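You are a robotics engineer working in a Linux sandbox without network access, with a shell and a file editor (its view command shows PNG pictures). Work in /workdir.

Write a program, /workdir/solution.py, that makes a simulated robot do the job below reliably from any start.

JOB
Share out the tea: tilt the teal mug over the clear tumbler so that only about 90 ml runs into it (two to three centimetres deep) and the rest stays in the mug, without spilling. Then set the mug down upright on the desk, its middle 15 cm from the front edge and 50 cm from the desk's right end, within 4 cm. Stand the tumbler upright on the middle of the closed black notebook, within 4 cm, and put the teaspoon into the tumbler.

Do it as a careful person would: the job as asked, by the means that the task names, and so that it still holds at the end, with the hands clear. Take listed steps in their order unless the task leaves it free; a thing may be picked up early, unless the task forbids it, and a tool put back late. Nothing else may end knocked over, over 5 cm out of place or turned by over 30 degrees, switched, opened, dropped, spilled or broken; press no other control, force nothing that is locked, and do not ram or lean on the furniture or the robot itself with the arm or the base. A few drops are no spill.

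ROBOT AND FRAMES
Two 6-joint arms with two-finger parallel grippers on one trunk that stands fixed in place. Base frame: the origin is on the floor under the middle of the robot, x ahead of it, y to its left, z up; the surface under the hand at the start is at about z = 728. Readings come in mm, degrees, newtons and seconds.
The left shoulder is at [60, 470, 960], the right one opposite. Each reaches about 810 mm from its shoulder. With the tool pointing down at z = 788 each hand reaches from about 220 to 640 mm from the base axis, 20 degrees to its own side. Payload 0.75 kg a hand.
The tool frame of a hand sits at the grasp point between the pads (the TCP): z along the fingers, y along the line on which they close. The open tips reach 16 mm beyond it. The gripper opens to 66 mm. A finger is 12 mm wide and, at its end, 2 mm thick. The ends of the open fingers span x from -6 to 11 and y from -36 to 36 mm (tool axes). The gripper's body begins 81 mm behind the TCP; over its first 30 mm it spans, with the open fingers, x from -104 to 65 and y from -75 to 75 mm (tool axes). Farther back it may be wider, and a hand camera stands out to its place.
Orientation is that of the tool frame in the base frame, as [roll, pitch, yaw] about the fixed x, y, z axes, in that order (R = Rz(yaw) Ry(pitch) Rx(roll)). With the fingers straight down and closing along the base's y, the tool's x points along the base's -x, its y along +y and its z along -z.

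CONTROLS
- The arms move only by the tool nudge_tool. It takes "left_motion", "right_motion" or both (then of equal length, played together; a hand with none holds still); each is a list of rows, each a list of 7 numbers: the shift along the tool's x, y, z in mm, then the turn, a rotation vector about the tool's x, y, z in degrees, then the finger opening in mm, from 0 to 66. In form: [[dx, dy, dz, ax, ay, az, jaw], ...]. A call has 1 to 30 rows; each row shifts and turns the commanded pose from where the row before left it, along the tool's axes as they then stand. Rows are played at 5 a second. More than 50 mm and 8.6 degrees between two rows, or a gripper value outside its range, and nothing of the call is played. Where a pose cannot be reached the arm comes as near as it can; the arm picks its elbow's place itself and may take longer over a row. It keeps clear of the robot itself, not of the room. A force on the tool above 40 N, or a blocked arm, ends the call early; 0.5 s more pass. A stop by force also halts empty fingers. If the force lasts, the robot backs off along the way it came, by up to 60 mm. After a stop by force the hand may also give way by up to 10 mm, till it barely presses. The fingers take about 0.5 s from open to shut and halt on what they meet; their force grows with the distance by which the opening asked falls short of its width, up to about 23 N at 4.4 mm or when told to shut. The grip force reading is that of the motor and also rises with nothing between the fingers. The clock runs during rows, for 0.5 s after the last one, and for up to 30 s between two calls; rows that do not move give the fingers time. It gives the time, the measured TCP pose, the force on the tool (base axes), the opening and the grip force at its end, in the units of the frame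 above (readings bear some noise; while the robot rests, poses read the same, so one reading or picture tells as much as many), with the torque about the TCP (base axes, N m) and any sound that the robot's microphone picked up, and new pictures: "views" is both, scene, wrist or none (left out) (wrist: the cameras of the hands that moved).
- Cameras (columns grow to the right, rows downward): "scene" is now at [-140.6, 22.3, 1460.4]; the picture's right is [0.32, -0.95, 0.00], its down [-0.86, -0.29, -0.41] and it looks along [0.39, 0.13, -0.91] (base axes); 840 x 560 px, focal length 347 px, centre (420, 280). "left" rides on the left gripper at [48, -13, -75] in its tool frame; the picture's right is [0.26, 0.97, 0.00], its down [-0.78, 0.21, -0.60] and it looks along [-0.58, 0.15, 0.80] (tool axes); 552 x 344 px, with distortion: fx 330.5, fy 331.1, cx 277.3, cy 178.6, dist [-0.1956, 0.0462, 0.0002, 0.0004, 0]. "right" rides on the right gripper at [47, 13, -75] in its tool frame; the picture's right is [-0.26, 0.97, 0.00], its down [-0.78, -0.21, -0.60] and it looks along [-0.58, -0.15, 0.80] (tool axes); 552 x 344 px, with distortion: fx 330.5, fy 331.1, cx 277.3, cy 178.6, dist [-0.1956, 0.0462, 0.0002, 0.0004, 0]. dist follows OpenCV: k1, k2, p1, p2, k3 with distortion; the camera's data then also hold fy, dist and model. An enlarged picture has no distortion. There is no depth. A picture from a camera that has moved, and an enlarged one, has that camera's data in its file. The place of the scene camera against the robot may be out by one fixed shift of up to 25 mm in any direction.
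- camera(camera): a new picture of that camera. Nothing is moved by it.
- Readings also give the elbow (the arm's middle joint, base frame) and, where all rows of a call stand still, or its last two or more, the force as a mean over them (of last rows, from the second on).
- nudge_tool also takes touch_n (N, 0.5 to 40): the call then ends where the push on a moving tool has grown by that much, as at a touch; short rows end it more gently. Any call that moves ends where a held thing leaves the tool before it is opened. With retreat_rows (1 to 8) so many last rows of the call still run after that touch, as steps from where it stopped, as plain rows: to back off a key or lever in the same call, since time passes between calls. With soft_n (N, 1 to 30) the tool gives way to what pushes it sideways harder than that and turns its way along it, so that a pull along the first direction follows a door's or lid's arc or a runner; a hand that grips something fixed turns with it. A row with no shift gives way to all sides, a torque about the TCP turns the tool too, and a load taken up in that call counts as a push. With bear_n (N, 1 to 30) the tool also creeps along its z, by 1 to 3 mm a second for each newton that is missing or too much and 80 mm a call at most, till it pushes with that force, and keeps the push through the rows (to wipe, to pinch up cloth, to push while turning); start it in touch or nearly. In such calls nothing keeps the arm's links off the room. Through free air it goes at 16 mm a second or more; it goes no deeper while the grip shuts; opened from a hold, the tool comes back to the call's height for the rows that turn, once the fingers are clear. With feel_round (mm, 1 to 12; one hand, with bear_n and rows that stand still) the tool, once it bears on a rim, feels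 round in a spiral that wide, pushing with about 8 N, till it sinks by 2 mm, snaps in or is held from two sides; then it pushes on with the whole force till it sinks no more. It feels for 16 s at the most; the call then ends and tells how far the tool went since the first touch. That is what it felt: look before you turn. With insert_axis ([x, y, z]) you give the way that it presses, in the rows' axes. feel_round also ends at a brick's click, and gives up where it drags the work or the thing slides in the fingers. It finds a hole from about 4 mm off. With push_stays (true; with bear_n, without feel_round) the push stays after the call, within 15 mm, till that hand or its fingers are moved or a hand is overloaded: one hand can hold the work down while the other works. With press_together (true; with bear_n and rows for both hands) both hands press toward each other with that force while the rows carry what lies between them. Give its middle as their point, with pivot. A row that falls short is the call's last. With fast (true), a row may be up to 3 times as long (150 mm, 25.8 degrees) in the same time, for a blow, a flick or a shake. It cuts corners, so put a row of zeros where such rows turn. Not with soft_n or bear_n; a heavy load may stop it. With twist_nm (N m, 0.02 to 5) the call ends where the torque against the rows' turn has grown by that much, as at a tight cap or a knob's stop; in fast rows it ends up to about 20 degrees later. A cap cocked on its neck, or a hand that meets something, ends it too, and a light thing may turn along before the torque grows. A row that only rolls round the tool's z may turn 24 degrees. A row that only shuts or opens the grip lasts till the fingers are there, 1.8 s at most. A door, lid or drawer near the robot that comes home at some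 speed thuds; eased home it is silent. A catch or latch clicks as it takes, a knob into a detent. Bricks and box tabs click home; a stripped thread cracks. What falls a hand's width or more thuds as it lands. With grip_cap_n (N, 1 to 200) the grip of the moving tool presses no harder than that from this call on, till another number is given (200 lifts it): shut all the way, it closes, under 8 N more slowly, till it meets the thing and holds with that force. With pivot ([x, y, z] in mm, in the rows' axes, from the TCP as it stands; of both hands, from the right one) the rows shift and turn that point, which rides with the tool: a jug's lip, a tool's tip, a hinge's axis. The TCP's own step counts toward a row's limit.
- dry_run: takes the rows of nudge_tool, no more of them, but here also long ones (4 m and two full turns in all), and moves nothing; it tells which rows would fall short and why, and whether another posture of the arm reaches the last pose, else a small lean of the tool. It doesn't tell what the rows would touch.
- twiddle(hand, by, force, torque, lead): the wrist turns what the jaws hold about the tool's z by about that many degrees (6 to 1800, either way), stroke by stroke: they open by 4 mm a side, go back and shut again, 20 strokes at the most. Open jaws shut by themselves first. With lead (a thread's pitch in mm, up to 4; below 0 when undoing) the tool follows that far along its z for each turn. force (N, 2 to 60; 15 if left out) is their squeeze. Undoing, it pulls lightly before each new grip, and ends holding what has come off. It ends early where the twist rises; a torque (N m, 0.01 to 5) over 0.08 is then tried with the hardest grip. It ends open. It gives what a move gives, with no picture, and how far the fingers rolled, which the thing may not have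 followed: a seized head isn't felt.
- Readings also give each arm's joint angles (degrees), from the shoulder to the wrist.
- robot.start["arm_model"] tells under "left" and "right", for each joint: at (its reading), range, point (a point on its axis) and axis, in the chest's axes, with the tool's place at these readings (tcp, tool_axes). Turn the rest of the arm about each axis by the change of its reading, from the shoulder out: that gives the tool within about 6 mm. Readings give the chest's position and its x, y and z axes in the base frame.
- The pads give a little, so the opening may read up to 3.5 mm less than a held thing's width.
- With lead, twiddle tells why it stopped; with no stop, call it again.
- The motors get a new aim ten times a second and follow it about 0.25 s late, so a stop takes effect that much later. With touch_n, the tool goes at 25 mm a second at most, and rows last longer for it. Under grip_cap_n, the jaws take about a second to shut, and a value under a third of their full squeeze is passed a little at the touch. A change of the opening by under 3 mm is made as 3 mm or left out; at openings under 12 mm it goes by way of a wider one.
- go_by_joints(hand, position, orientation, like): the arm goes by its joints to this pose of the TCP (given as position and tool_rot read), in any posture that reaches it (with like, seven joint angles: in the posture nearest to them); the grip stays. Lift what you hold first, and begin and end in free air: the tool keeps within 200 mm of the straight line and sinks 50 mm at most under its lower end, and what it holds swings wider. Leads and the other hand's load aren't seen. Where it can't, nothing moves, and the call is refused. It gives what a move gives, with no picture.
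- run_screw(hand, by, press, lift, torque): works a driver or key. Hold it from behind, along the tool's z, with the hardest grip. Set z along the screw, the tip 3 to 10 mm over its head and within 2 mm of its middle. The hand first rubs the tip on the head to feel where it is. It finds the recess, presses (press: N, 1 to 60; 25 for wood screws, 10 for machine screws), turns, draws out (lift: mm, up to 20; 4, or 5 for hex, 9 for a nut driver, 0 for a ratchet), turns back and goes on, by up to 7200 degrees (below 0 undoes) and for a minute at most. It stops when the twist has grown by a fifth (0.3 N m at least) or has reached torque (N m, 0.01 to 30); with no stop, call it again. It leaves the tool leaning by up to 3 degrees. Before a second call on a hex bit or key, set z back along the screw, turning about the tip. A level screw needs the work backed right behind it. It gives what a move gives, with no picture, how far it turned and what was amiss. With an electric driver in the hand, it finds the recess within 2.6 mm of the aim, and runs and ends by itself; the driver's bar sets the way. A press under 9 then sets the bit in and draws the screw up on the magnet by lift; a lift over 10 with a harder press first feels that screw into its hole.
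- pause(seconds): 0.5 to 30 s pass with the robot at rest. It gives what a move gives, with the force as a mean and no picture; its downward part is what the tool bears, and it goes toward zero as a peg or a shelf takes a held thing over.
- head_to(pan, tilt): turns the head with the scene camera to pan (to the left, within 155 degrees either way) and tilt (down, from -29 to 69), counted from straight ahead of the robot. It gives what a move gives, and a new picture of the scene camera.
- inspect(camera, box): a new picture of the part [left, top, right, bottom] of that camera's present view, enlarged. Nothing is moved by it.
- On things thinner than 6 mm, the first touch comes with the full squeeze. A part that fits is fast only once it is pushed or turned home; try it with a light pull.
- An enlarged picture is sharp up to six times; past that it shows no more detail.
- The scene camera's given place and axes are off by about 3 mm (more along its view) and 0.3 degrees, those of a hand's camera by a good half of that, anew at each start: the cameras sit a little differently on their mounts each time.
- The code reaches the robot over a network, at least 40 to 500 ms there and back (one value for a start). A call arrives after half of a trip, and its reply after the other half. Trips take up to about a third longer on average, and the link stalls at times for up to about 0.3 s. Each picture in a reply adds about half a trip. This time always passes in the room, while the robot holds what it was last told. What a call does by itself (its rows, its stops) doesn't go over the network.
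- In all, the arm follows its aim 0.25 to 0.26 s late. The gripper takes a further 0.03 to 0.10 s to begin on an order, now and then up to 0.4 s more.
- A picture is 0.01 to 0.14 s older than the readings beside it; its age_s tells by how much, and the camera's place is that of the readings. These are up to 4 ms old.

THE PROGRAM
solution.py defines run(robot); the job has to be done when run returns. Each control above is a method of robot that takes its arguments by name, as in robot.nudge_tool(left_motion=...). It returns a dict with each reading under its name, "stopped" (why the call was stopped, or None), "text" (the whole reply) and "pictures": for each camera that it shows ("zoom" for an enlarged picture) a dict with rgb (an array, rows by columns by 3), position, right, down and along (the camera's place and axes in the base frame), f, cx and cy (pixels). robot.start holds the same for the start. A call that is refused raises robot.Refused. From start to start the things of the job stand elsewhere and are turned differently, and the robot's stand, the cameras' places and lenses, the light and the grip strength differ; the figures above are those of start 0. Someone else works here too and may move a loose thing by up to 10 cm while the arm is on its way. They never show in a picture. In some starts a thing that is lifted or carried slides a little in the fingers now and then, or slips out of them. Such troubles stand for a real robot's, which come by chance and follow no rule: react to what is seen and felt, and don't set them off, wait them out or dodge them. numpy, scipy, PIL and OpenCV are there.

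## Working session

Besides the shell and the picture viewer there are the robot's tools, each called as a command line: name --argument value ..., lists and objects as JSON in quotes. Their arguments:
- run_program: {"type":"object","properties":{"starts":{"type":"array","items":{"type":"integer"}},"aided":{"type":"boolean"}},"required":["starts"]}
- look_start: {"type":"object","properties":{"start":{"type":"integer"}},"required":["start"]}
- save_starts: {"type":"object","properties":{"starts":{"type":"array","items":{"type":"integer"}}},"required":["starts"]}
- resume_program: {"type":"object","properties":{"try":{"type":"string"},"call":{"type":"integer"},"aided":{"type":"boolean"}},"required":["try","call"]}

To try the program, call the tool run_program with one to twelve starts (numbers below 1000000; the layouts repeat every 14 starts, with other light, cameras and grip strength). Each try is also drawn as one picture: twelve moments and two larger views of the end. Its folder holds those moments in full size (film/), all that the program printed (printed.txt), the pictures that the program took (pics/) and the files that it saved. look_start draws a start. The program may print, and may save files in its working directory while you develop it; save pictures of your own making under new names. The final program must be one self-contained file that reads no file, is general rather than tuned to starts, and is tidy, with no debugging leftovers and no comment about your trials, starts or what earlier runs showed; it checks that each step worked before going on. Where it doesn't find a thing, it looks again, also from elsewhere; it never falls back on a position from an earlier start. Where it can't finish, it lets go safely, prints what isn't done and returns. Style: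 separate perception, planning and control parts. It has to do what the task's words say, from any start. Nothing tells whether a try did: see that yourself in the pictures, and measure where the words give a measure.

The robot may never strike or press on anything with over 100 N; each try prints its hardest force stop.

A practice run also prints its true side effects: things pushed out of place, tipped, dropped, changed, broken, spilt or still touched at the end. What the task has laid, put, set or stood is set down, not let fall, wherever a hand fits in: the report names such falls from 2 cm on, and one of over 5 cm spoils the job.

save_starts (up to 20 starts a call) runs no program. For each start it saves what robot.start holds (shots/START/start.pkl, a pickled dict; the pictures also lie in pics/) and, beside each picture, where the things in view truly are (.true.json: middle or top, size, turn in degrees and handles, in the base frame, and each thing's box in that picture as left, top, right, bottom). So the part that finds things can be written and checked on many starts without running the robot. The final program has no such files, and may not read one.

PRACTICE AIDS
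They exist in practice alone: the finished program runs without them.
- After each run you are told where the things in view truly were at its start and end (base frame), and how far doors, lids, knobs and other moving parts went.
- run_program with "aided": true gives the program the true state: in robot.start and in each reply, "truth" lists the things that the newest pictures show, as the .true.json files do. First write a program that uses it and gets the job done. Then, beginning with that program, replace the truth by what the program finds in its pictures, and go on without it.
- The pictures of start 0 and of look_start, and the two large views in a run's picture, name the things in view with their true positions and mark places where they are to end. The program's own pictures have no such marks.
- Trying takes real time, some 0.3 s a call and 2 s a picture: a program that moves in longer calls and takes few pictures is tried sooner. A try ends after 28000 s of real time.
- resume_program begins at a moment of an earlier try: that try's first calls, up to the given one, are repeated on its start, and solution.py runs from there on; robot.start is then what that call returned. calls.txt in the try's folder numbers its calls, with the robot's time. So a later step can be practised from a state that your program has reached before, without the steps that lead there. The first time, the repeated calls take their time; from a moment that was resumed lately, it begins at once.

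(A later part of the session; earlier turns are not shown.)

```bash
cd /workdir/dev; ls; wc -l src/*.py; cat ../solution.py; cat src/a_head.py
```

```text
__pycache__
build.py
core0.py
data.py
dbg.py
ed.py
exp2.py
exp3.py
exp4.py
fit.py
geom.py
ikpath.py
lastz.py
layouts.pkl
level0.py
level1.py
mont.py
o1.py
o2.py
ortho0.py
plat0.py
plat1.py
shape0.py
shape1.py
sol.py
src
state2.pkl
stub.py
t1.py
t10.py
t2.py
t3.py
t4.py
t5.py
t6.py
t7.py
t8.py
t9.py
tracer.py
view.py
wrist0.py
   89 src/a_head.py
  172 src/b_view.py
  343 src/c_things.py
  359 src/d_plan.py
  155 src/e_arm.py
  381 src/f_job.py
 1499 total
import sys
sys.path.insert(0,'/workdir/dev')
from tracer import run
"""Share out the tea: pour 90 ml from the mug into the tumbler, set the mug down at its
place, stand the tumbler on the notebook and put the teaspoon into it.

Lengths are in millimetres, angles in degrees, volumes in millilitres, places in the base frame.
"""
from collections import Counter, namedtuple
from functools import cached_property
from itertools import product

import cv2
import numpy as np
from scipy.spatial.transform import Rotation

# The job
SHARE = 90.0
MUG_FROM_FRONT, MUG_FROM_END = 150.0, 500.0

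# The desk and the black platform that carries the arms
DESK = 728.0
PLATFORM_TOP, PLATFORM_UNDERSIDE, PLATFORM_FRONT, PLATFORM_SIDE = 833.0, 785.0, 179.0, 600.0

# The things
MUG_HEIGHT, MUG_RADIUS, MUG_BORE, MUG_DEPTH, HANDLE_REACH = 96.0, 38.4, 34.3, 87.0, 77.0
TUMBLER_HEIGHT, TUMBLER_RADIUS, TUMBLER_BORE, TUMBLER_FLOOR = 90.7, 38.6, 33.3, 13.0
NOTEBOOK_LENGTH, NOTEBOOK_WIDTH, NOTEBOOK_THICKNESS = 210.0, 155.0, 13.0
SPOON_LENGTH = 140.0


# ======================================================================================
# Geometry
# ======================================================================================

UP = np.array([0.0, 0.0, 1.0])
Pose = namedtuple("Pose", "position axes")


def unit(v):
    v = np.asarray(v, float)
    return v / np.linalg.norm(v, axis=-1, keepdims=True)


def heading(degrees):
    """Level unit vector(s) at an angle from the base's x."""
    a = np.radians(degrees)
    return np.stack([np.cos(a), np.sin(a), np.zeros_like(a)], -1)


def bearing(v):
    return float(np.degrees(np.arctan2(v[1], v[0])))


def wrap(degrees):
    return (degrees + 180.0) % 360.0 - 180.0


def turn(vector):
    """Rotation matrix of a rotation vector."""
    return Rotation.from_rotvec(vector, degrees=True).as_matrix()


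def turn_vector(matrix):
    return Rotation.from_matrix(matrix).as_rotvec(degrees=True)


def turn_onto(a, b):
    """The least rotation that takes unit vector a to b."""
    normal = np.cross(a, b)
    return turn(unit(normal + 1e-12) * np.degrees(np.arctan2(np.linalg.norm(normal), a @ b)))


def tilt_of(axis):
    return float(np.degrees(np.arccos(np.clip(axis[2], -1, 1))))


def at_height(point, z):
    return np.array([point[0], point[1], z], float)


def gap(a, b):
    """Level distance between two points."""
    return float(np.hypot(a[0] - b[0], a[1] - b[1]))


def circle(centre, axis, radius, count=90):
    """Points of a circle and their outward directions."""
    outward = heading(np.linspace(0, 360, count, endpoint=False)) @ turn_onto(UP, axis).T
    return centre + radius * outward, outward
```

```bash
cd /workdir/dev; cat src/f_job.py
```

```text
# ======================================================================================
# Control: the job
# ======================================================================================

# What a hand holds: how it was taken, how it now sits in the fingers, the outline that it shows
# to the hand's camera, and how far the arm's readings put it from where the head saw it.
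Load = namedtuple("Load", "arm grasp grip outline drift")
PARKED = np.array([12.0, -23.0, 115.0, 0.0, 88.0, 0.0])
SEARCH_PLACES = np.array([[400, -170, DESK], [430, 270, DESK], [300, -520, DESK], [620, 50, DESK]])
SEARCH_AREA = (460, 620)
FRONT_BEVEL, END_BEVEL = 13.0, 7.0  # how far the desk's edges reach beyond where its top is seen to end
RIM_OPENING, SPOON_OPENING = 40.0, 32.0
MOST_MISHAPS = 10
CLINGING = 6.0  # tea above the lip that a short pour leaves in the mug


class Job:
    def __init__(self, robot):
        self.arms = {side: Arm(robot, side) for side in SHOULDERS}
        self.head = Head(robot)
        self.front = self.goal = self.mug = self.tumbler = self.notebook = self.load = None
        self.in_mug, self.in_tumbler = None, 0.0
        self.without_spoon = None
        self.tries = Counter()

    # ---- looking

    def room(self, without=None):
        return Room(self.front, [v for v in (self.mug, self.tumbler) if v is not None and v is not without])

    def views(self, places):
        """Pictures of these places: from the head, then from a hand if the hands are free."""
        for place in places:
            yield self.head.zoom(place, 700), place
        for place in places if self.load is None else ():
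            arm = min(self.arms.values(), key=lambda arm: gap(place, SHOULDERS[arm.side]))
            facing = bearing(place - SHOULDERS[arm.side])
            posture = looking_tool(arm.side, at_height(place - 170 * heading(facing), DESK + 360), facing, self.room())
            if posture is not None:
                arm.go(posture, self.room())
                view = arm.look()
                arm.go(PARKED, self.room())
                yield view, place

    def seek(self, name, finder, first=None):
        places = [*([] if first is None else [at_height(first, DESK)]), *SEARCH_PLACES]
        return required(next(filter(None, (finder(*sight) for sight in self.views(places))), None), f"the {name} is not to be found")

    def locate_mug(self):
        def finder(view, _):
            for place in teal_blobs(view, DESK + 35)[:2]:
                mug = find_mug(self.head.zoom(at_height(place, DESK + 50)), place)
                if mug:
                    return mug

        self.mug = self.seek("mug", finder, self.mug and self.mug.rim)

    def locate_tumbler(self):
        def finder(view, place):
            tumbler = find_tumbler(view, place, SEARCH_AREA)
            return tumbler and self.see_tumbler(tumbler.rim)

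        self.tumbler = (self.tumbler and self.see_tumbler(self.tumbler.rim)) or self.seek("tumbler", finder, self.tumbler and self.tumbler.rim)

    def see_tumbler(self, near):
        """The tumbler if it stands near a place, on the desk or on the notebook."""
        on_notebook = self.notebook is not None and gap(near, self.notebook.centre) < 70
        return find_tumbler(self.head.zoom(near - 25 * UP), near, (70, 70), DESK + NOTEBOOK_THICKNESS * on_notebook)

    def locate_notebook(self):
        self.notebook = self.seek("notebook", lambda view, place: find_notebook(view, place, SEARCH_AREA),
                                  self.notebook.centre if self.notebook else SEARCH_PLACES[:2].mean(0))

    def locate_spoon(self):
        return self.seek("teaspoon", lambda view, place: find_spoon(view, place, SEARCH_AREA), SEARCH_PLACES[1])

    def locate_goal(self):
        """The mug's goal, from the desk's right end (by the head) and its front edge (by a hand)."""
        self.locate_mug()
        along = wood_grain(self.head.zoom(self.mug.rim, 700), self.mug.rim)
        stretch = self.mug.rim + 600 * heading(along) + 150 * heading(along + 90)
        ends = (find_edge(self.head.turn(pan, 52), self.mug.rim, stretch, (1000, 700), along, 60) for pan in (-45, -25, -60))
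        end = next(filter(None, ends), None)
        self.head.turn()
        end = required(end, "the desk's right end is not to be found")
        front = required(next(filter(None, self.front_edges(end.outward - 90)), None), "the desk's front edge is not to be found")
        self.front = Edge(front.point + FRONT_BEVEL * heading(front.outward), end.outward - 90)
        normals = heading(np.array([self.front.outward, end.outward]))
        offsets = [self.front.point @ normals[0] - MUG_FROM_FRONT, end.point @ normals[1] + END_BEVEL - MUG_FROM_END]
        self.goal = at_height(np.linalg.solve(normals[:, :2], offsets), DESK)

    def front_edges(self, outward):
        """What the right hand sees of the front edge, with the mug as its landmark, from place after place."""
        arm = self.arms["right"]
        for back, height in ((70, 300), (40, 340), (100, 270)):
            posture = looking_tool(arm.side, at_height(self.mug.rim - back * heading(outward), DESK + height), outward, self.room())
            if posture is None:
                continue
            arm.go(posture, self.room())
            view = arm.look()
            mug = find_mug(self.head.zoom(self.mug.rim - 45 * UP), self.mug.rim)
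            seen = mug and find_rim(view, mug, white_rim, 30)
            if seen:
                aim_by_landmark(view, wrist_of(arm.tool), seen.rim, mug.rim)
                yield find_edge(view, mug.rim, mug.rim + 200 * heading(outward), (400, 400), outward, 0)

    # ---- taking and leaving things

    def park(self):
        for arm in self.arms.values():
            if np.abs(arm.joints - PARKED).max() > 5:
                if arm.tool.position[2] < DESK + 170:
                    arm.rise(DESK + 190 - arm.tool.position[2])
                arm.go(PARKED, self.room())

    def choose(self, thing, grasps):
        """The best grasp; after every two tries at a thing, the next one."""
        if not grasps:
            raise Mishap(f"no hand can move the {thing} as it needs to")
        self.tries[thing] += 1
        return grasps[(self.tries[thing] - 1) // 2 % len(grasps)]

    def take_vessel(self, vessel, grasp, outline, rise):
        """Comes down over the rim under the hand's camera, grips the wall and lifts."""
        arm = self.arms[grasp.side]
        tool = compose(grasp.frame, grasp.grip)
        arm.opening = RIM_OPENING
        arm.go(joints_for(arm.side, moved(tool, HOVER * UP)), self.room())
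        seen = vessel
        for height, reach in ((RIM_BITE + FINGER_TIP + 6, 20), (12, 10), (0, 0)):
            seen = find_rim(arm.look(), seen, outline, reach)
            if seen is None or np.linalg.norm(seen.rim - vessel.rim) > 35:
                raise Mishap("the rim is not where it was")
            arm.reach(moved(tool, seen.rim - vessel.rim + height * UP), pace=10)
        arm.set_fingers(0.0)
        if not 1.0 < arm.width < 14:
            raise Mishap(f"the fingers closed to {arm.width:.0f} mm on the rim")
        self.load = Load(arm, grasp, grasp.grip, outline, seen.rim - vessel.rim)
        arm.reach(moved(arm.tool, rise * UP), within=10)
        self.check_load()

    def take_spoon(self, spoon, grasp):
        """Comes down over the handle under the hand's camera, feels for the desk, grips and lifts."""
        arm = self.arms[grasp.side]
        askew = bearing(grasp.frame.axes[:, 0]) - spoon.yaw
        arm.opening = 66.0
        arm.go(joints_for(arm.side, compose(compose(grasp.frame, grasp.grip), Pose(np.array([25.0, 0, -70]), np.eye(3)))), self.room())
        seen = spoon
        for height, size, opening in ((30, 60, 50.0), (11, 30, SPOON_OPENING)):
            seen = required(find_spoon(arm.look(), seen.centre, (size, size), seen.yaw + np.arange(-12, 13, 3)), "the teaspoon is not where it was")
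            arm.opening = opening
            arm.reach(moved(compose(upright(seen.centre, seen.yaw + askew), grasp.grip), height * UP), pace=10)
        arm.touch_down(25)
        arm.set_fingers(0.0, pressing=True)
        if not 2.0 < arm.width < 14:
            raise Mishap(f"the fingers closed to {arm.width:.0f} mm on the teaspoon")
        self.load = Load(arm, grasp, grasp.grip, None, seen.centre - spoon.centre)
        arm.rise(SPOON_RISE)
        self.check_load()

    def check_load(self):
        """Makes sure that the thing is still held, and sees how a vessel sits in the fingers."""
        arm, outline = self.load.arm, self.load.outline
        if arm.width < 1.0:
            raise Mishap("what the hand held has slipped out")
        if outline:
            frame = compose(arm.tool, invert(self.load.grasp.grip))
            seen = find_held_rim(arm.look(), Vessel(frame.position, frame.axes[:, 2]), arm.tool, mug_outline if outline is white_rim else outline)
            if seen:
                self.load = self.load._replace(grip=grip_of(seen, arm.tool))

    def sight_mug(self):
        """Corrects the held mug's grip and drift by what the head sees; gives the picture, or None."""
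        arm = self.load.arm
        frame = compose(arm.tool, invert(self.load.grip))
        guess = Vessel(frame.position - self.load.drift, frame.axes[:, 2])
        view = self.head.zoom(guess.rim - 45 * guess.axis)
        seen = find_held_mug(view, guess)
        if seen is None:
            return None
        twist = turn_onto(guess.axis, seen.axis)
        pivot = (wrist_of(arm.tool) + arm.tool.position) / 2
        frame = Pose(pivot + twist @ (frame.position - pivot), twist @ frame.axes)
        self.load = self.load._replace(grip=compose(invert(frame), arm.tool), drift=frame.position - seen.rim)
        return view

    def tool_for(self, frame):
        """The tool pose that brings the load to a frame."""
        return moved(compose(frame, self.load.grip), self.load.drift)

    def stand(self, frame):
        """Lowers the load from above a frame until it bears, lets go and rises."""
        arm = self.load.arm
        arm.reach(moved(self.tool_for(frame), 15 * UP), pace=10, within=4)
        arm.touch_down(45)
        arm.set_fingers(RIM_OPENING if self.load.outline else SPOON_OPENING)
        self.load = None
        arm.rise(HOVER)

    def stand_mug(self, place):
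        arm, room = self.load.arm, self.room(self.mug)
        handle_offset = self.mug.handle - bearing(self.load.grasp.frame.axes[:, 0])
        spots = mug_spots(place, handle_offset, room)
        _, frame, way = required(set_down_way(arm.side, arm.joints, self.load.grip, spots, room, MUG_RISE), "the mug's place is out of reach")
        arm.move(way, pace=22)
        self.check_load()
        arm.reach(moved(self.tool_for(frame), 45 * UP), within=8)
        self.check_load()
        self.sight_mug()
        self.stand(frame)
        self.mug = Vessel(frame.position, UP, bearing(frame.axes[:, 0]) + handle_offset)

    def put_back(self):
        """Returns what a hand holds to where it was taken from."""
        arm, origin = self.load.arm, self.load.grasp.frame
        height = compose(arm.tool, invert(self.load.grip)).position[2] - origin.position[2]
        if gap(arm.tool.position, self.tool_for(origin).position) > 20:
            arm.rise(max(SPOON_RISE - height, 30))
            if self.load.outline is white_rim:
                return self.stand_mug(origin.position)
            arm.move(required(carry(arm.side, arm.joints, self.load.grip, moved(origin, SPOON_RISE * UP)), "there is no way back"), pace=20)
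        self.check_load()
        self.stand(origin)

    def recover(self):
        """Leaves the hands empty, open and out of the way."""
        if self.load and self.load.arm.width >= 1.0:
            self.put_back()
        self.load = None
        for arm in self.arms.values():
            if arm.opening < SPOON_OPENING:
                arm.set_fingers(SPOON_OPENING)
        self.park()

    # ---- the steps

    def survey(self):
        self.head.turn()
        self.locate_goal()

    def share_tea(self):
        """Pours the tumbler's share and stands the mug on its goal."""
        self.locate_mug()
        self.locate_tumbler()
        if not self.in_tumbler:
            self.in_mug = required(tea_in_mug(self.head.zoom(self.mug.rim - 45 * UP), self.mug), "the tea in the mug is not to be seen")
        grasp = self.choose("mug", pour_grasps(self.mug, self.tumbler, self.goal, self.ready_tilt(), self.room(self.mug), self.head.position))
        self.take_vessel(self.mug, grasp, white_rim, MUG_RISE)
        while not self.tea_is_shared():
            self.pour()
        self.stand_mug(self.goal)

    def ready_tilt(self):
        return min(tilt_holding(self.in_mug) - 20, 45)

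    def check_bite(self):
        if -self.load.grip.position[2] < RIM_BITE - 14:
            raise Mishap("the mug has slid too far in the fingers to pour from it")

    def pour(self):
        arm = self.load.arm
        ready, onset = self.ready_tilt(), tilt_holding(self.in_mug)
        for _ in range(3):
            self.check_bite()
            tumbler = self.tumbler
            _, facing, way = required(pour_way(arm.side, arm.joints, self.load.grip, tumbler, ready, self.room(self.mug), self.head.position),
                                      "there is no way to pour")
            arm.move(way, pace=22)
            self.check_load()
            self.locate_tumbler()
            if gap(self.tumbler.rim, tumbler.rim) < 15:
                break
        self.check_bite()
        start = pour_frame(self.tumbler, facing, onset - 9)
        for rise in (15, 0, 0, 0, 0):
            view = required(self.sight_mug(), "the mug is not to be seen in the hand")
            target = moved(self.tool_for(start), rise * UP)
            if not rise and np.linalg.norm(target.position - arm.tool.position) < 3:
                break
            arm.reach(target, pace=8, within=2)
        self.check_tumbler(view)
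        rest = self.in_mug + self.in_tumbler - SHARE
        end = min(tilt_holding(rest - CLINGING), 88)
        tools = [self.tool_for(pour_frame(self.tumbler, facing, tilt)) for tilt in pour_tilts(onset - 9, end)]
        arm.follow(required(track(arm.side, tools, arm.joints), "there is no way to pour")[1:])
        self.in_mug, self.in_tumbler = rest, SHARE
        arm.reach(self.tool_for(ready_frame(self.tumbler, facing, ready)), pace=10, within=10)
        self.check_load()
        self.in_tumbler = tea_in_tumbler(self.head.zoom(self.tumbler.rim - 25 * UP), self.tumbler) or SHARE
        print(f"The tumbler holds {self.in_tumbler:.0f} ml.")

    def move_mug(self):
        room = self.room(self.mug)
        grasp = self.choose("mug", transfer_grasps(self.mug, mug_spots(self.goal, 90, room), room, MUG_RISE))
        self.take_vessel(self.mug, grasp, white_rim, MUG_RISE)
        self.stand_mug(self.goal)

    def notebook_spots(self):
        return [(0.0, upright(self.notebook.centre + TUMBLER_HEIGHT * UP, facing)) for facing in range(0, 360, 15)]

    def move_tumbler(self):
        room = self.room(self.tumbler)
        grasp = self.choose("tumbler", transfer_grasps(self.tumbler, self.notebook_spots(), room, TUMBLER_RISE))
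        self.take_vessel(self.tumbler, grasp, glass_rim, TUMBLER_RISE + NOTEBOOK_THICKNESS)
        arm = self.load.arm
        for _ in range(3):
            notebook = self.notebook
            _, frame, way = required(set_down_way(arm.side, arm.joints, self.load.grip, self.notebook_spots(), room, TUMBLER_RISE),
                                     "the notebook is out of reach")
            arm.move(way, pace=20)
            self.check_load()
            self.locate_notebook()
            if gap(self.notebook.centre, notebook.centre) < 15:
                break
        self.stand(frame)
        self.tumbler = Vessel(frame.position)

    def put_spoon(self):
        spoon, tumbler, room = self.locate_spoon(), self.tumbler, self.room()
        before = self.head.zoom(tumbler.rim)
        self.take_spoon(spoon, self.choose("teaspoon", spoon_grasps(spoon, tumbler, room, self.head.position)))
        arm = self.load.arm
        _, facing, slope, way = required(spoon_way(arm.side, arm.joints, self.load.grip, tumbler, room, self.head.position),
                                         "the tumbler is out of reach")
        arm.move(way, pace=25)
        self.check_load()
        view = self.head.zoom(tumbler.rim)
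        shift = required(find_held_spoon(view, before, compose(arm.tool, invert(self.load.grip))), "the teaspoon is not to be seen in the hand")
        self.check_tumbler(view)
        for frame in (spoon_entry, spoon_frame):
            arm.reach(moved(compose(frame(tumbler, facing, slope), self.load.grip), -shift), pace=8)
        arm.set_fingers(SPOON_OPENING)
        self.load, self.without_spoon = None, (before, tumbler)
        arm.reach(moved(arm.tool, 20 * UP - 50 * arm.tool.axes[:, 2]), within=10)

    # ---- checks

    def check_tumbler(self, view):
        seen = find_tumbler(view, self.tumbler.rim, (30, 30), self.tumbler.rim[2] - TUMBLER_HEIGHT)
        if seen is None or gap(seen.rim, self.tumbler.rim) > 8:
            raise Mishap("the tumbler is not where it was")

    def tea_is_shared(self):
        return self.in_tumbler > SHARE - 14

    def mug_is_placed(self):
        """Whether the mug is on its goal, or as near as the tumbler lets it come."""
        self.locate_mug()
        self.locate_tumbler()
        middle = self.mug.rim + (HANDLE_REACH - MUG_RADIUS) / 4 * heading(self.mug.handle)
        return gap(middle, self.goal) < (20 if gap(self.tumbler.rim, self.goal) > 130 else 90)

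    def tumbler_is_placed(self):
        self.locate_notebook()
        return gap(self.tumbler.rim, self.notebook.centre) < 20

    def spoon_is_placed(self):
        return self.without_spoon and spoon_shows_in(self.head.zoom(self.tumbler.rim), self.tumbler, *self.without_spoon)


def run(robot):
    job = Job(robot)
    steps = [("finding the mug's place", lambda: job.goal is not None, job.survey),
             ("sharing the tea", job.tea_is_shared, job.share_tea),
             ("setting down the mug", job.mug_is_placed, job.move_mug),
             ("standing the tumbler on the notebook", job.tumbler_is_placed, job.move_tumbler),
             ("putting the teaspoon into the tumbler", job.spoon_is_placed, job.put_spoon)]
    reached = 0
    for _ in range(len(steps) + MOST_MISHAPS):
        try:
            job.recover()
            for reached, (_, is_done, step) in enumerate(steps):
                if not is_done():
                    step()
                    break
            else:
                print("The job is done.")
                return
        except Mishap as mishap:
            print(f"While {steps[reached][0]}: {mishap}.")
    print("Not done:", ", ".join(name for name, _, _ in steps[reached:]))
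```

```bash
cd /workdir/dev; cat src/e_arm.py; cat src/d_plan.py
```

```text
# ======================================================================================
# Control: arms and head
# ======================================================================================

class Mishap(Exception):
    """A step went wrong in a way that a fresh look and a new try may mend."""


class Stall(Mishap):
    """The stretched arm was stopped by the friction of its own joints."""


def required(value, complaint):
    if value is None:
        raise Mishap(complaint)
    return value


class Arm:
    """Moves one arm through postures, making up for the sag and the friction of its joints."""

    FRICTION = np.array([0.15, 1.0, 0.4, 0.2, 0.15, 0.15])
    MIRROR = {"left": np.array([-1, 1, 1, -1, 1, -1]), "right": np.ones(6)}
    MOST_ROWS = 30

    def __init__(self, robot, side):
        self.robot, self.side = robot, side
        self._read(robot.start)
        self._rebase()
        self.sag = np.zeros(6)
        self.opening = float(np.clip(self.width, 0, 66))

    def _read(self, reply):
        self.joints = np.delete(reply[f"{self.side}_joint angles"], 2) * self.MIRROR[self.side]
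        self.tool = Pose(np.array(reply[f"{self.side}_position"], float),
                         Rotation.from_euler("xyz", reply[f"{self.side}_tool_rot"], degrees=True).as_matrix())
        self.width = reply[f"{self.side}_width"]

    def _rebase(self):
        self.wanted, self.command, self.slack = self.joints, self.joints, np.zeros(6)

    def follow(self, postures, pressing=False):
        """Plays one posture per row. Unless the hand is pressing on something, its sag is learned."""
        rows, last = [], tool_pose(self.side, self.command)
        wanted, slack, command = self.wanted, self.slack, self.command
        for posture in postures:
            slack = np.clip(slack + (posture - wanted) / 0.15, -1, 1)
            wanted, command = posture, posture + self.sag + self.FRICTION * slack
            command[2] = max(command[2], ELBOW_SET + 5)
            pose = tool_pose(self.side, command)
            step = compose(invert(last), pose)
            rows.append([*step.position.tolist(), *turn_vector(step.axes).tolist(), self.opening])
            last = pose
        try:
            reply = self.robot.nudge_tool(**{f"{self.side}_motion": rows})
        except self.robot.Refused as refusal:
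            raise Mishap(f"the {self.side} arm refused a move: {refusal}") from refusal
        self._read(reply)
        self.wanted, self.slack, self.command = wanted, slack, command
        if reply["stopped"]:
            self._rebase()
            stalled = "force" in reply["stopped"] and self.joints[2] < STRETCHED + 7
            raise (Stall if stalled else Mishap)(f"the {self.side} arm was {reply['stopped'].split(';')[0]}")
        if not pressing:
            self.sag = np.clip(command - self.joints - self.FRICTION * slack, -5, 5)
            self.wanted = self.joints

    def _glide(self, path, pace):
        tools = [tool_pose(self.side, joints) for joints in path]
        steps = [max(np.linalg.norm(b.position - a.position) / pace, np.linalg.norm(turn_vector(b.axes @ a.axes.T)) / 5.5,
                     np.abs(change).max() / 8, 1e-6) for a, b, change in zip(tools, tools[1:], np.diff(path, axis=0))]
        progress = np.r_[0, np.cumsum(steps)]
        calls = int(np.ceil(1.5 * progress[-1] / (self.MOST_ROWS - 2)))
        t = np.linspace(0, 1, int(1.5 * progress[-1] / calls) + 2)[1:]
        for call in range(calls):
            marks = (call + np.r_[t * t * (3 - 2 * t), 1]) * progress[-1] / calls
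            self.follow(np.stack([np.interp(marks, progress, angles) for angles in path.T], 1))

    def move(self, path, pace=30.0):
        """Goes along a path of postures, easing in and out, at most pace millimetres a row."""
        for _ in range(5):
            try:
                return self._glide(path, pace)
            except Stall:
                passed = min(np.linalg.norm(path - self.joints, axis=1).argmin() + 1, len(path) - 1)
                path = np.vstack([self.joints, path[passed:]])
        raise Mishap(f"the {self.side} arm cannot get on")

    def go(self, posture, room):
        self.move(swing(self.side, self.joints, required(posture, "a place is out of reach"), room), pace=32)

    def reach(self, tool, pace=15.0, within=3.0):
        """Goes straight to a tool pose and makes good what is left of the way."""
        for _ in range(3):
            if np.linalg.norm(tool.position - self.tool.position) < within and \
                    np.linalg.norm(turn_vector(tool.axes @ self.tool.axes.T)) < 1.5:
                break
            self.move(required(straight(self.side, self.joints, tool), "a place is out of reach"), pace)

    def rise(self, height, pace=15.0):
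        """Goes straight up as much of a height as the arm can."""
        paths = (straight(self.side, self.joints, moved(self.tool, share * height * UP)) for share in (1, 0.7, 0.4))
        self.move(required(next((path for path in paths if path is not None), None), "the arm cannot rise"), pace)

    def touch_down(self, most):
        """Lowers the hand in small steps until it falls behind its aim, then lets it rest on what it has met."""
        start = tool_pose(self.side, self.joints)
        for depth in np.arange(3.0, most + 7, 3.0):
            posture = required(joints_for(self.side, moved(start, -depth * UP), self.joints), "a place is out of reach")
            self.follow([(self.wanted + posture) / 2, posture], pressing=True)
            if self.tool.position[2] - (start.position[2] - depth) > 5.0:
                self.wanted, self.slack = self.joints, -0.5 * self.slack
                self.follow([self.wanted] * 2, pressing=True)
                return
        raise Mishap("the hand met nothing where it should have")

    def set_fingers(self, opening, pressing=False):
        self.opening = opening
        self.follow([self.wanted] * 3, pressing)

    def look(self):
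        """A picture from the hand's camera, with the fingers blocked out."""
        view = View(self.robot.camera(camera=self.side)["pictures"][self.side])
        for sign in (-1, 1):
            finger = (FINGER + [0, self.width / 2, 0]) * [1, sign, 1]
            view.blocked |= view.silhouette(self.tool.position + finger @ self.tool.axes.T)
        return view


class Head:
    """The scene camera, with its place corrected by the platform that it sees."""

    def __init__(self, robot):
        self.robot = robot
        self.shift = self.whole = self.position = self.offset = None

    def turn(self, pan=0.0, tilt=66.0):
        picture = self.robot.head_to(pan=pan, tilt=tilt)["pictures"]["scene"]
        if self.shift is None:
            self.shift = required(camera_shift(View(picture)), "the platform's edges are not to be seen")
        shift = camera_shift(View(picture), self.shift, (20, 20, 0.5))
        self.whole = View(picture, self.shift if shift is None else shift)
        self.position = self.whole.position
        self.offset = self.position - picture["position"]
        return self.whole

    def zoom(self, place, span=0.0):
        """An enlarged picture of a place, at least a span wide."""
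        size = np.array([self.whole.width, self.whole.height])
        half = np.array([3, 2]) * np.clip(round(span * self.whole.scale(place) / 6), 24, size[1] // 4)
        centre = np.clip(self.whole.project(place).round(), half, size - half)
        box = [int(edge) for edge in (*(centre - half), *(centre + half))]
        return View(self.robot.inspect(camera="scene", box=box)["pictures"]["zoom"], self.offset)


# ======================================================================================
# Planning: the arms' kinematics and free room
# ======================================================================================

SHOULDERS = {"left": np.array([60.0, 470.0, 960.0]), "right": np.array([60.0, -470.0, 960.0])}
UPPER_ARM, FOREARM, WRIST_TO_TCP, ELBOW_SET = 305.9, 300.0, 200.0, 11.3
JOINT_LOW = np.array([-170.0, -100.0, 18.0, -172.0, -102.0, -172.0])
JOINT_HIGH = np.array([170.0, 67.0, 165.0, 172.0, 122.0, 172.0])
STRETCHED = 48.0  # with the elbow straighter than this, the joints' friction alone reads as a force that stops the arm
FINGER_TIP = 16.0
HAND_BODY = np.array([*product((-104, -60, -20, 20, 65), (-75, -25, 25, 75), (-81, -111)),
                      *product((-45, 45), (-45, 45), (-160, -220))], float)
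FINGER = np.array([[0, 0, 16], [12, 0, 16], [5, 50, -20], [0, 110, -10], [-8, 0, -65], [-8, 70, -65]], float)
FINGERS = np.array([*product([0], (-22, 22), (16, -20)), *product((-15, 15), (-40, 40), [-55])], float)
FREE_DEPTH = 420.0  # the monitor and the speakers stand farther from the desk's front edge


def about_z(degrees):
    c, s = np.cos(np.radians(degrees)), np.sin(np.radians(degrees))
    return np.array([[c, -s, 0], [s, c, 0], [0, 0, 1]])


def about_y(degrees):
    c, s = np.cos(np.radians(degrees)), np.sin(np.radians(degrees))
    return np.array([[c, 0, s], [0, 1, 0], [-s, 0, c]])


def compose(a, b):
    return Pose(a.position + a.axes @ b.position, a.axes @ b.axes)


def invert(pose):
    return Pose(-pose.axes.T @ pose.position, pose.axes.T)


def moved(pose, shift):
    return Pose(pose.position + shift, pose.axes)


def wrist_of(tool):
    return tool.position - WRIST_TO_TCP * tool.axes[:, 2]


def tool_pose(side, joints):
    base = about_z(joints[0])
    upper, fore = base @ about_y(joints[1] + ELBOW_SET), base @ about_y(joints[1] + joints[2])
    axes = fore @ about_z(joints[3]) @ about_y(joints[4]) @ about_z(joints[5])
    return Pose(SHOULDERS[side] + UPPER_ARM * upper[:, 2] + FOREARM * fore[:, 2] + WRIST_TO_TCP * axes[:, 2], axes)


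def joints_for(side, tool, near=(0, 0, 0, 0, 90, 0)):
    """The posture for a tool pose that is nearest to another, or None where there is none."""
    wrist = wrist_of(tool) - SHOULDERS[side]
    span = np.linalg.norm(wrist)
    bend = (span ** 2 - UPPER_ARM ** 2 - FOREARM ** 2) / (2 * UPPER_ARM * FOREARM)
    if abs(bend) >= 1:
        return None
    raised = np.arccos((UPPER_ARM ** 2 + span ** 2 - FOREARM ** 2) / (2 * UPPER_ARM * span))
    arm = [bearing(wrist), np.degrees(np.arccos(wrist[2] / span) - raised) - ELBOW_SET, np.degrees(np.arccos(bend)) + ELBOW_SET]
    m = (about_z(arm[0]) @ about_y(arm[1] + arm[2])).T @ tool.axes
    roll, pitch, spin = np.degrees([np.arctan2(m[1, 2], m[0, 2]), np.arccos(np.clip(m[2, 2], -1, 1)), np.arctan2(m[2, 1], -m[2, 0])])
    joints = min(np.r_[arm, roll, pitch, spin], np.r_[arm, wrap(roll + 180), -pitch, wrap(spin + 180)],
                 key=lambda q: abs(wrap(q[3] - near[3])) + abs(q[4] - near[4]))
    return joints if (joints > JOINT_LOW).all() and (joints < JOINT_HIGH).all() else None


def strain(joints):
    """Grows from 0 as a posture nears a joint's end, the straight wrist or the stretched elbow."""
    room = np.minimum(joints - JOINT_LOW, JOINT_HIGH - joints) / [20, 10, 15, 20, 15, 15]
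    stretch = max(STRETCHED + 20 - joints[2], 0) / 20
    return float((np.maximum(1 - np.r_[room, abs(joints[4]) / 25], 0) ** 2).sum() + stretch ** 2)


class Room:
    """What a hand has to keep clear of: the desk, the platform, the desk's back and the vessels."""

    def __init__(self, front=None, vessels=()):
        self.front = front
        self.posts = [(vessel.rim, MUG_RADIUS) for vessel in vessels]
        self.posts += [(v.rim + (HANDLE_REACH - 16) * heading(v.handle) - 8 * UP, 16.0) for v in vessels if v.handle is not None]

    def distance(self, points):
        """The least distance from these points to anything but the desk's top."""
        x, y, z = points.T
        distances = [np.max([x - PLATFORM_FRONT, np.abs(y) - PLATFORM_SIDE, z - PLATFORM_TOP], 0)]
        distances += [np.maximum(np.hypot(x - top[0], y - top[1]) - radius, z - top[2]) for top, radius in self.posts]
        if self.front is not None:
            distances.append(FREE_DEPTH + (points - self.front.point) @ heading(self.front.outward))
        return float(np.min(distances))

    def clearance(self, tool, fingers=True):
        body = tool.position + HAND_BODY @ tool.axes.T
        tips = tool.position + FINGERS @ tool.axes.T
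        return min(self.distance(np.vstack([body, tips]) if fingers else body), body[:, 2].min() - DESK - NOTEBOOK_THICKNESS)

    def crowding(self, tool, fingers=True):
        """Grows from 0 as the hand comes near something; endless where it would touch."""
        clearance = self.clearance(tool, fingers)
        return np.inf if clearance < 2 else max(1 - clearance / 35, 0) ** 2


def track(side, tools, joints):
    """The postures that follow these tool poses on from a posture, or None."""
    path = [joints]
    for tool in tools:
        joints = joints_for(side, tool, joints)
        if joints is None or np.abs(joints - path[-1]).max() > 40:
            return None
        path.append(joints)


def straight(side, joints, target):
    start = tool_pose(side, joints)
    shift, twist = target.position - start.position, turn_vector(target.axes @ start.axes.T)
    return track(side, (Pose(start.position + t * shift, turn(t * twist) @ start.axes) for t in np.linspace(0, 1, 13)[1:]), joints)


def swing(side, joints, target, room):
    """A way from posture to posture for the empty hand, arched as high as it needs to be."""
    t = np.linspace(0, 1, 25)[:, None]
    paths = [joints + t * (target - joints) - arch * np.sin(np.pi * t) * [0, 1, 0, 0, 0, 0] for arch in (0, 6, 12, 20)]
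    clearances = [min(room.clearance(tool_pose(side, q)) for q in path[1:-1]) for path in paths]
    return paths[int(np.argmax(np.minimum(clearances, 35)))]


def carry(side, joints, grip, target):
    """A way on which a held thing turns about the vertical and tilts as little and as late as it can."""
    start = compose(tool_pose(side, joints), invert(grip))
    first, last = bearing(start.axes[:, 0]), bearing(target.axes[:, 0])
    leaning = about_z(-first) @ start.axes
    tilting = turn_vector(about_z(-last) @ target.axes @ leaning.T)
    spin = wrap(last - first)
    lateness = (2, 1, 0.6) if tilt_of(target.axes[:, 2]) > tilt_of(start.axes[:, 2]) else (0.6, 1, 2)
    for angle, power in product((spin, spin - np.copysign(360, spin)), lateness):
        poses = (Pose(start.position + t * (target.position - start.position),
                      about_z(first + t * angle) @ turn(t ** power * tilting) @ leaning) for t in np.linspace(0, 1, 31)[1:])
        path = track(side, (compose(pose, grip) for pose in poses), joints)
        if path is not None and max(map(strain, path)) < max(strain(path[0]), strain(path[-1])) + 0.5:
            return path
    return None


def cheapest(options):
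    """The feasible ones of (cost, choice) pairs, the cheapest first."""
    return sorted((option for option in options if np.isfinite(option[0])), key=lambda option: option[0])


def posture_cost(side, tool, room, rise, fingers=True):
    """How awkward it is to come down to a tool pose from a rise above it."""
    high, low = joints_for(side, moved(tool, rise * UP)), joints_for(side, tool)
    if high is None or low is None or np.abs(high - low).max() > 60:
        return np.inf
    return max(strain(high), strain(low)) + room.crowding(tool, fingers)


# ======================================================================================
# Planning: grips, the pour and the places
# ======================================================================================
# A vessel's frame lies at the middle of its rim, with z along its axis and x toward the
# fingers. The spoon's frame lies under its middle, with x toward the bowl. A grip is the
# tool's pose in the frame of what it holds.

Grasp = namedtuple("Grasp", "side frame grip")
RIM_BITE, HOVER, CARRY_GAP = 20.0, 75.0, 30.0
SPOON_BITE = -35.0
MUG_RISE, TUMBLER_RISE, SPOON_RISE = TUMBLER_HEIGHT + CARRY_GAP, 50.0, 110.0


def upright(position, facing):
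    return Pose(np.asarray(position, float), about_z(facing))


def lifted(grasp, rise):
    """The posture with the thing grasped and raised."""
    return joints_for(grasp.side, moved(compose(grasp.frame, grasp.grip), rise * UP))


def rim_grip(lean, flip):
    """One finger inside the wall and one outside, the hand leaning along the rim."""
    axes = about_z(90 * flip - 180) @ about_y(180 + lean)
    return Pose(np.array([MUG_RADIUS - 2, 0, -RIM_BITE]), axes)


def grip_of(vessel, tool):
    """The grip with which a tool at this pose holds this vessel."""
    across = unit(np.cross(vessel.axis, tool.position - vessel.rim))
    return compose(invert(Pose(vessel.rim, np.stack([np.cross(across, vessel.axis), across, vessel.axis], 1))), tool)


def rim_grasps(vessel, room, rise):
    """The ways to take a vessel by its rim, the easiest first."""
    facings = np.arange(0, 360, 15) if vessel.handle is None else vessel.handle + np.array([-110, -90, -70, 70, 90, 110])
    options = []
    for side, flip, lean, facing in product(SHOULDERS, (1, -1), (0, -15, 15, -25, 25, -35, 35, -45, 45), facings):
        grasp = Grasp(side, upright(vessel.rim, facing), rim_grip(lean, flip))
        in_view = flip == (1 if side == "right" else -1)
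        cost = posture_cost(side, compose(grasp.frame, grasp.grip), room, rise)
        options.append((cost + (lean / (60 if lean > 0 else 45)) ** 2 + 0.05 * (not in_view), grasp))
    return cheapest(options)


def set_down_way(side, joints, grip, spots, room, rise):
    """Cost, frame and way for standing a held vessel at one of some frames, coming from a rise above."""
    start = bearing(compose(tool_pose(side, joints), invert(grip)).axes[:, 0])
    options = cheapest((cost + posture_cost(side, compose(frame, grip), room, rise)
                        + 0.1 * abs(wrap(bearing(frame.axes[:, 0]) - start)) / 90, frame) for cost, frame in spots)
    for cost, frame in options[:6]:
        way = carry(side, joints, grip, moved(frame, rise * UP))
        if way is not None and straight(side, way[-1], compose(frame, grip)) is not None:
            return cost, frame, way
    return None


def mug_spots(goal, handle_offset, room):
    """Frames that put the mug, handle included, on its goal or as near to it as there is room."""
    spots = []
    for facing, shift in product(np.arange(0, 360, 20), [np.zeros(3), *(d * heading(a) for d in (20, 60) for a in range(0, 360, 45))]):
        handle = heading(facing + handle_offset)
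        rim = at_height(goal, DESK + MUG_HEIGHT) - (HANDLE_REACH - MUG_RADIUS) / 4 * handle + shift
        outline = np.vstack([circle(rim, UP, MUG_RADIUS, 12)[0], rim + HANDLE_REACH * handle]) - 50 * UP
        free = room.distance(outline)
        if free > 10:
            spots.append((np.linalg.norm(shift) / 20 + max(1 - free / 50, 0), upright(rim, facing)))
    return sorted(spots, key=lambda spot: spot[0])[:40]


def transfer_grasps(vessel, spots, room, rise):
    """The grasps with which one hand takes a vessel to one of some frames, the best first."""
    places, plans = {}, []
    for cost, grasp in rim_grasps(vessel, room, rise):
        kind = (grasp.side, grasp.grip.axes.round(2).tobytes())
        if kind not in places:
            places[kind] = min((extra + posture_cost(grasp.side, compose(frame, grasp.grip), room, rise) for extra, frame in spots), default=np.inf)
        plans.append((cost + places[kind], grasp))
    return [grasp for _, grasp in cheapest(plans)[:10] if set_down_way(grasp.side, lifted(grasp, rise), grasp.grip, spots, room, rise)]


def mug_holds(tilt):
    """How much tea stays in the mug at a tilt."""
    x = (np.arange(100) + 0.5) / 50 * MUG_BORE - MUG_BORE
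    depth = np.maximum(MUG_DEPTH - (MUG_BORE - x) * np.tan(np.radians(tilt)), 0)
    return float((2 * np.sqrt(MUG_BORE ** 2 - x ** 2) * depth).mean() * 2 * MUG_BORE / 1000)


def tilt_holding(volume):
    tilts = np.arange(89.0, 9.0, -1.0)
    return float(np.interp(volume, [mug_holds(tilt) for tilt in tilts], tilts))


def pour_frame(tumbler, facing, tilt, rise=0.0):
    """The mug's frame with its lip over the tumbler and its side just clear of the glass."""
    height = max(35 / np.tan(np.radians(tilt)) + 13, 24) + rise
    axes = about_z(facing) @ about_y(-tilt)
    return Pose(tumbler.rim + 4 * heading(facing) + height * UP + MUG_RADIUS * axes[:, 0], axes)


def ready_frame(tumbler, facing, tilt):
    """Like pour_frame, but with all of the mug above the glass."""
    frame = pour_frame(tumbler, facing, tilt)
    lowest = frame.position - MUG_RADIUS * frame.axes[:, 0] - MUG_HEIGHT * frame.axes[:, 2]
    return moved(frame, (tumbler.rim[2] + CARRY_GAP - lowest[2]) * UP)


def pour_tilts(start, end):
    """The tilt row by row: briskly past the first drops, a short hold, and quickly back."""
    forth = np.linspace(start, end, int(np.ceil((end - start) / 2.3)) + 1)[1:]
    return np.r_[forth, [end] * 5, np.linspace(end, start - 4, 7)[1:]]


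def pour_way(side, joints, grip, tumbler, tilt, room, eye):
    """The side from which the held mug best pours, seen side-on from the eye, and the way there."""
    sight = bearing(tumbler.rim - eye)
    options = []
    for facing in np.arange(0, 360, 10):
        frames = [ready_frame(tumbler, facing, tilt), *(pour_frame(tumbler, facing, t) for t in np.linspace(tilt + 8, 92, 12))]
        tools = [compose(frame, grip) for frame in frames]
        first = joints_for(side, tools[0])
        path = None if first is None else track(side, tools, first)
        if path is not None:
            hurry = np.abs(np.diff(path[2:], axis=0)).max() / 20
            cost = max(map(strain, path)) + max(map(room.crowding, tools)) + hurry + np.cos(np.radians(facing - sight)) ** 2
            options.append((cost, (facing, frames[0], first)))
    for cost, (facing, frame, first) in cheapest(options)[:4]:
        way = carry(side, joints, grip, frame)
        if way is not None and np.abs(way[-1] - first).max() < 1:
            return cost, facing, way
    return None


def pour_grasps(mug, tumbler, goal, tilt, room, eye):
    """The grasps with which one hand takes the mug, pours from it and reaches its goal, the best first."""
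    options = []
    for cost, grasp in [option for option in rim_grasps(mug, room, MUG_RISE) if gap(goal, SHOULDERS[option[1].side]) < 620][:36]:
        way = pour_way(grasp.side, lifted(grasp, MUG_RISE), grasp.grip, tumbler, tilt, room, eye)
        if way:
            options.append((cost + way[0], grasp))
    return [grasp for _, grasp in cheapest(options)]


def spoon_grip(lean):
    """The finger tips on the desk at either edge of the handle, pointing toward the bowl by a lean."""
    axes = about_y(180 - lean)
    corner = 12 * max(np.sin(np.radians(lean)), 0)
    return Pose(np.array([SPOON_BITE, 0, corner]) - FINGER_TIP * axes[:, 2], axes)


def spoon_frame(tumbler, facing, slope):
    """The spoon's frame where it stands in the tumbler, its bowl's tip just above the floor."""
    axes = about_z(facing) @ about_y(slope)
    tip = tumbler.rim + (TUMBLER_FLOOR + 3 - TUMBLER_HEIGHT) * UP + 0.55 * (90 - slope) * heading(facing)
    return Pose(tip - axes @ [SPOON_LENGTH / 2, 0, 8], axes)


def spoon_entry(tumbler, facing, slope):
    """The spoon's frame with the bowl's tip above the middle of the tumbler."""
    axes = spoon_frame(tumbler, facing, slope).axes
    return Pose(tumbler.rim + CARRY_GAP * UP - axes @ [SPOON_LENGTH / 2 - 8, 0, 8], axes)


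def spoon_way(side, joints, grip, tumbler, room, eye):
    """Cost, facing, slope and way for bringing the held spoon over the tumbler, in sight of the eye."""
    sight = bearing(tumbler.rim - eye)
    options = []
    for facing, slope in product(np.arange(0, 360, 15), (60, 68, 76)):
        high, low = (compose(frame(tumbler, facing, slope), grip) for frame in (spoon_entry, spoon_frame))
        first = joints_for(side, high)
        path = None if first is None else straight(side, first, low)
        if path is not None:
            hiding = 3 * max(-np.cos(np.radians(facing - sight)), 0)
            options.append((max(map(strain, path)) + room.crowding(low, False) + hiding + (76 - slope) / 80, (facing, slope)))
    for cost, (facing, slope) in cheapest(options)[:12]:
        way = carry(side, joints, grip, spoon_entry(tumbler, facing, slope))
        if way is not None and straight(side, way[-1], compose(spoon_frame(tumbler, facing, slope), grip)) is not None:
            return cost, facing, slope, way
    return None


def spoon_grasps(spoon, tumbler, room, eye):
    """The grasps with which one hand takes the spoon and stands it in the tumbler, the best first."""
    grasps, options = [], []
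    for side, lean, askew in product(SHOULDERS, (20, 10, 0, -10, -20, -30), (0, -7, 7, -14, 14)):
        grasp = Grasp(side, upright(spoon.centre, spoon.yaw + askew), spoon_grip(lean))
        cost = posture_cost(side, compose(grasp.frame, grasp.grip), room, SPOON_RISE)
        grasps.append((cost + abs(10 - lean) / 100 + (askew / 14) ** 2, grasp))
    for cost, grasp in cheapest(grasps)[:12]:
        way = spoon_way(grasp.side, lifted(grasp, SPOON_RISE), grasp.grip, tumbler, room, eye)
        if way:
            options.append((cost + way[0], grasp))
    return [grasp for _, grasp in cheapest(options)]


def looking_tool(side, camera, facing, room):
    """A posture with the fingers down and the hand's camera near a place, looking about this way."""
    tools = (Pose(camera - 75 * UP + 48 * heading(facing + askew), about_z(facing + askew) @ about_y(180)) for askew in (0, -20, 20, -40, 40))
    postures = (joints_for(side, tool) for tool in tools if room.clearance(tool) > 20)
    return next((joints for joints in postures if joints is not None and strain(joints) < 0.5), None)
```

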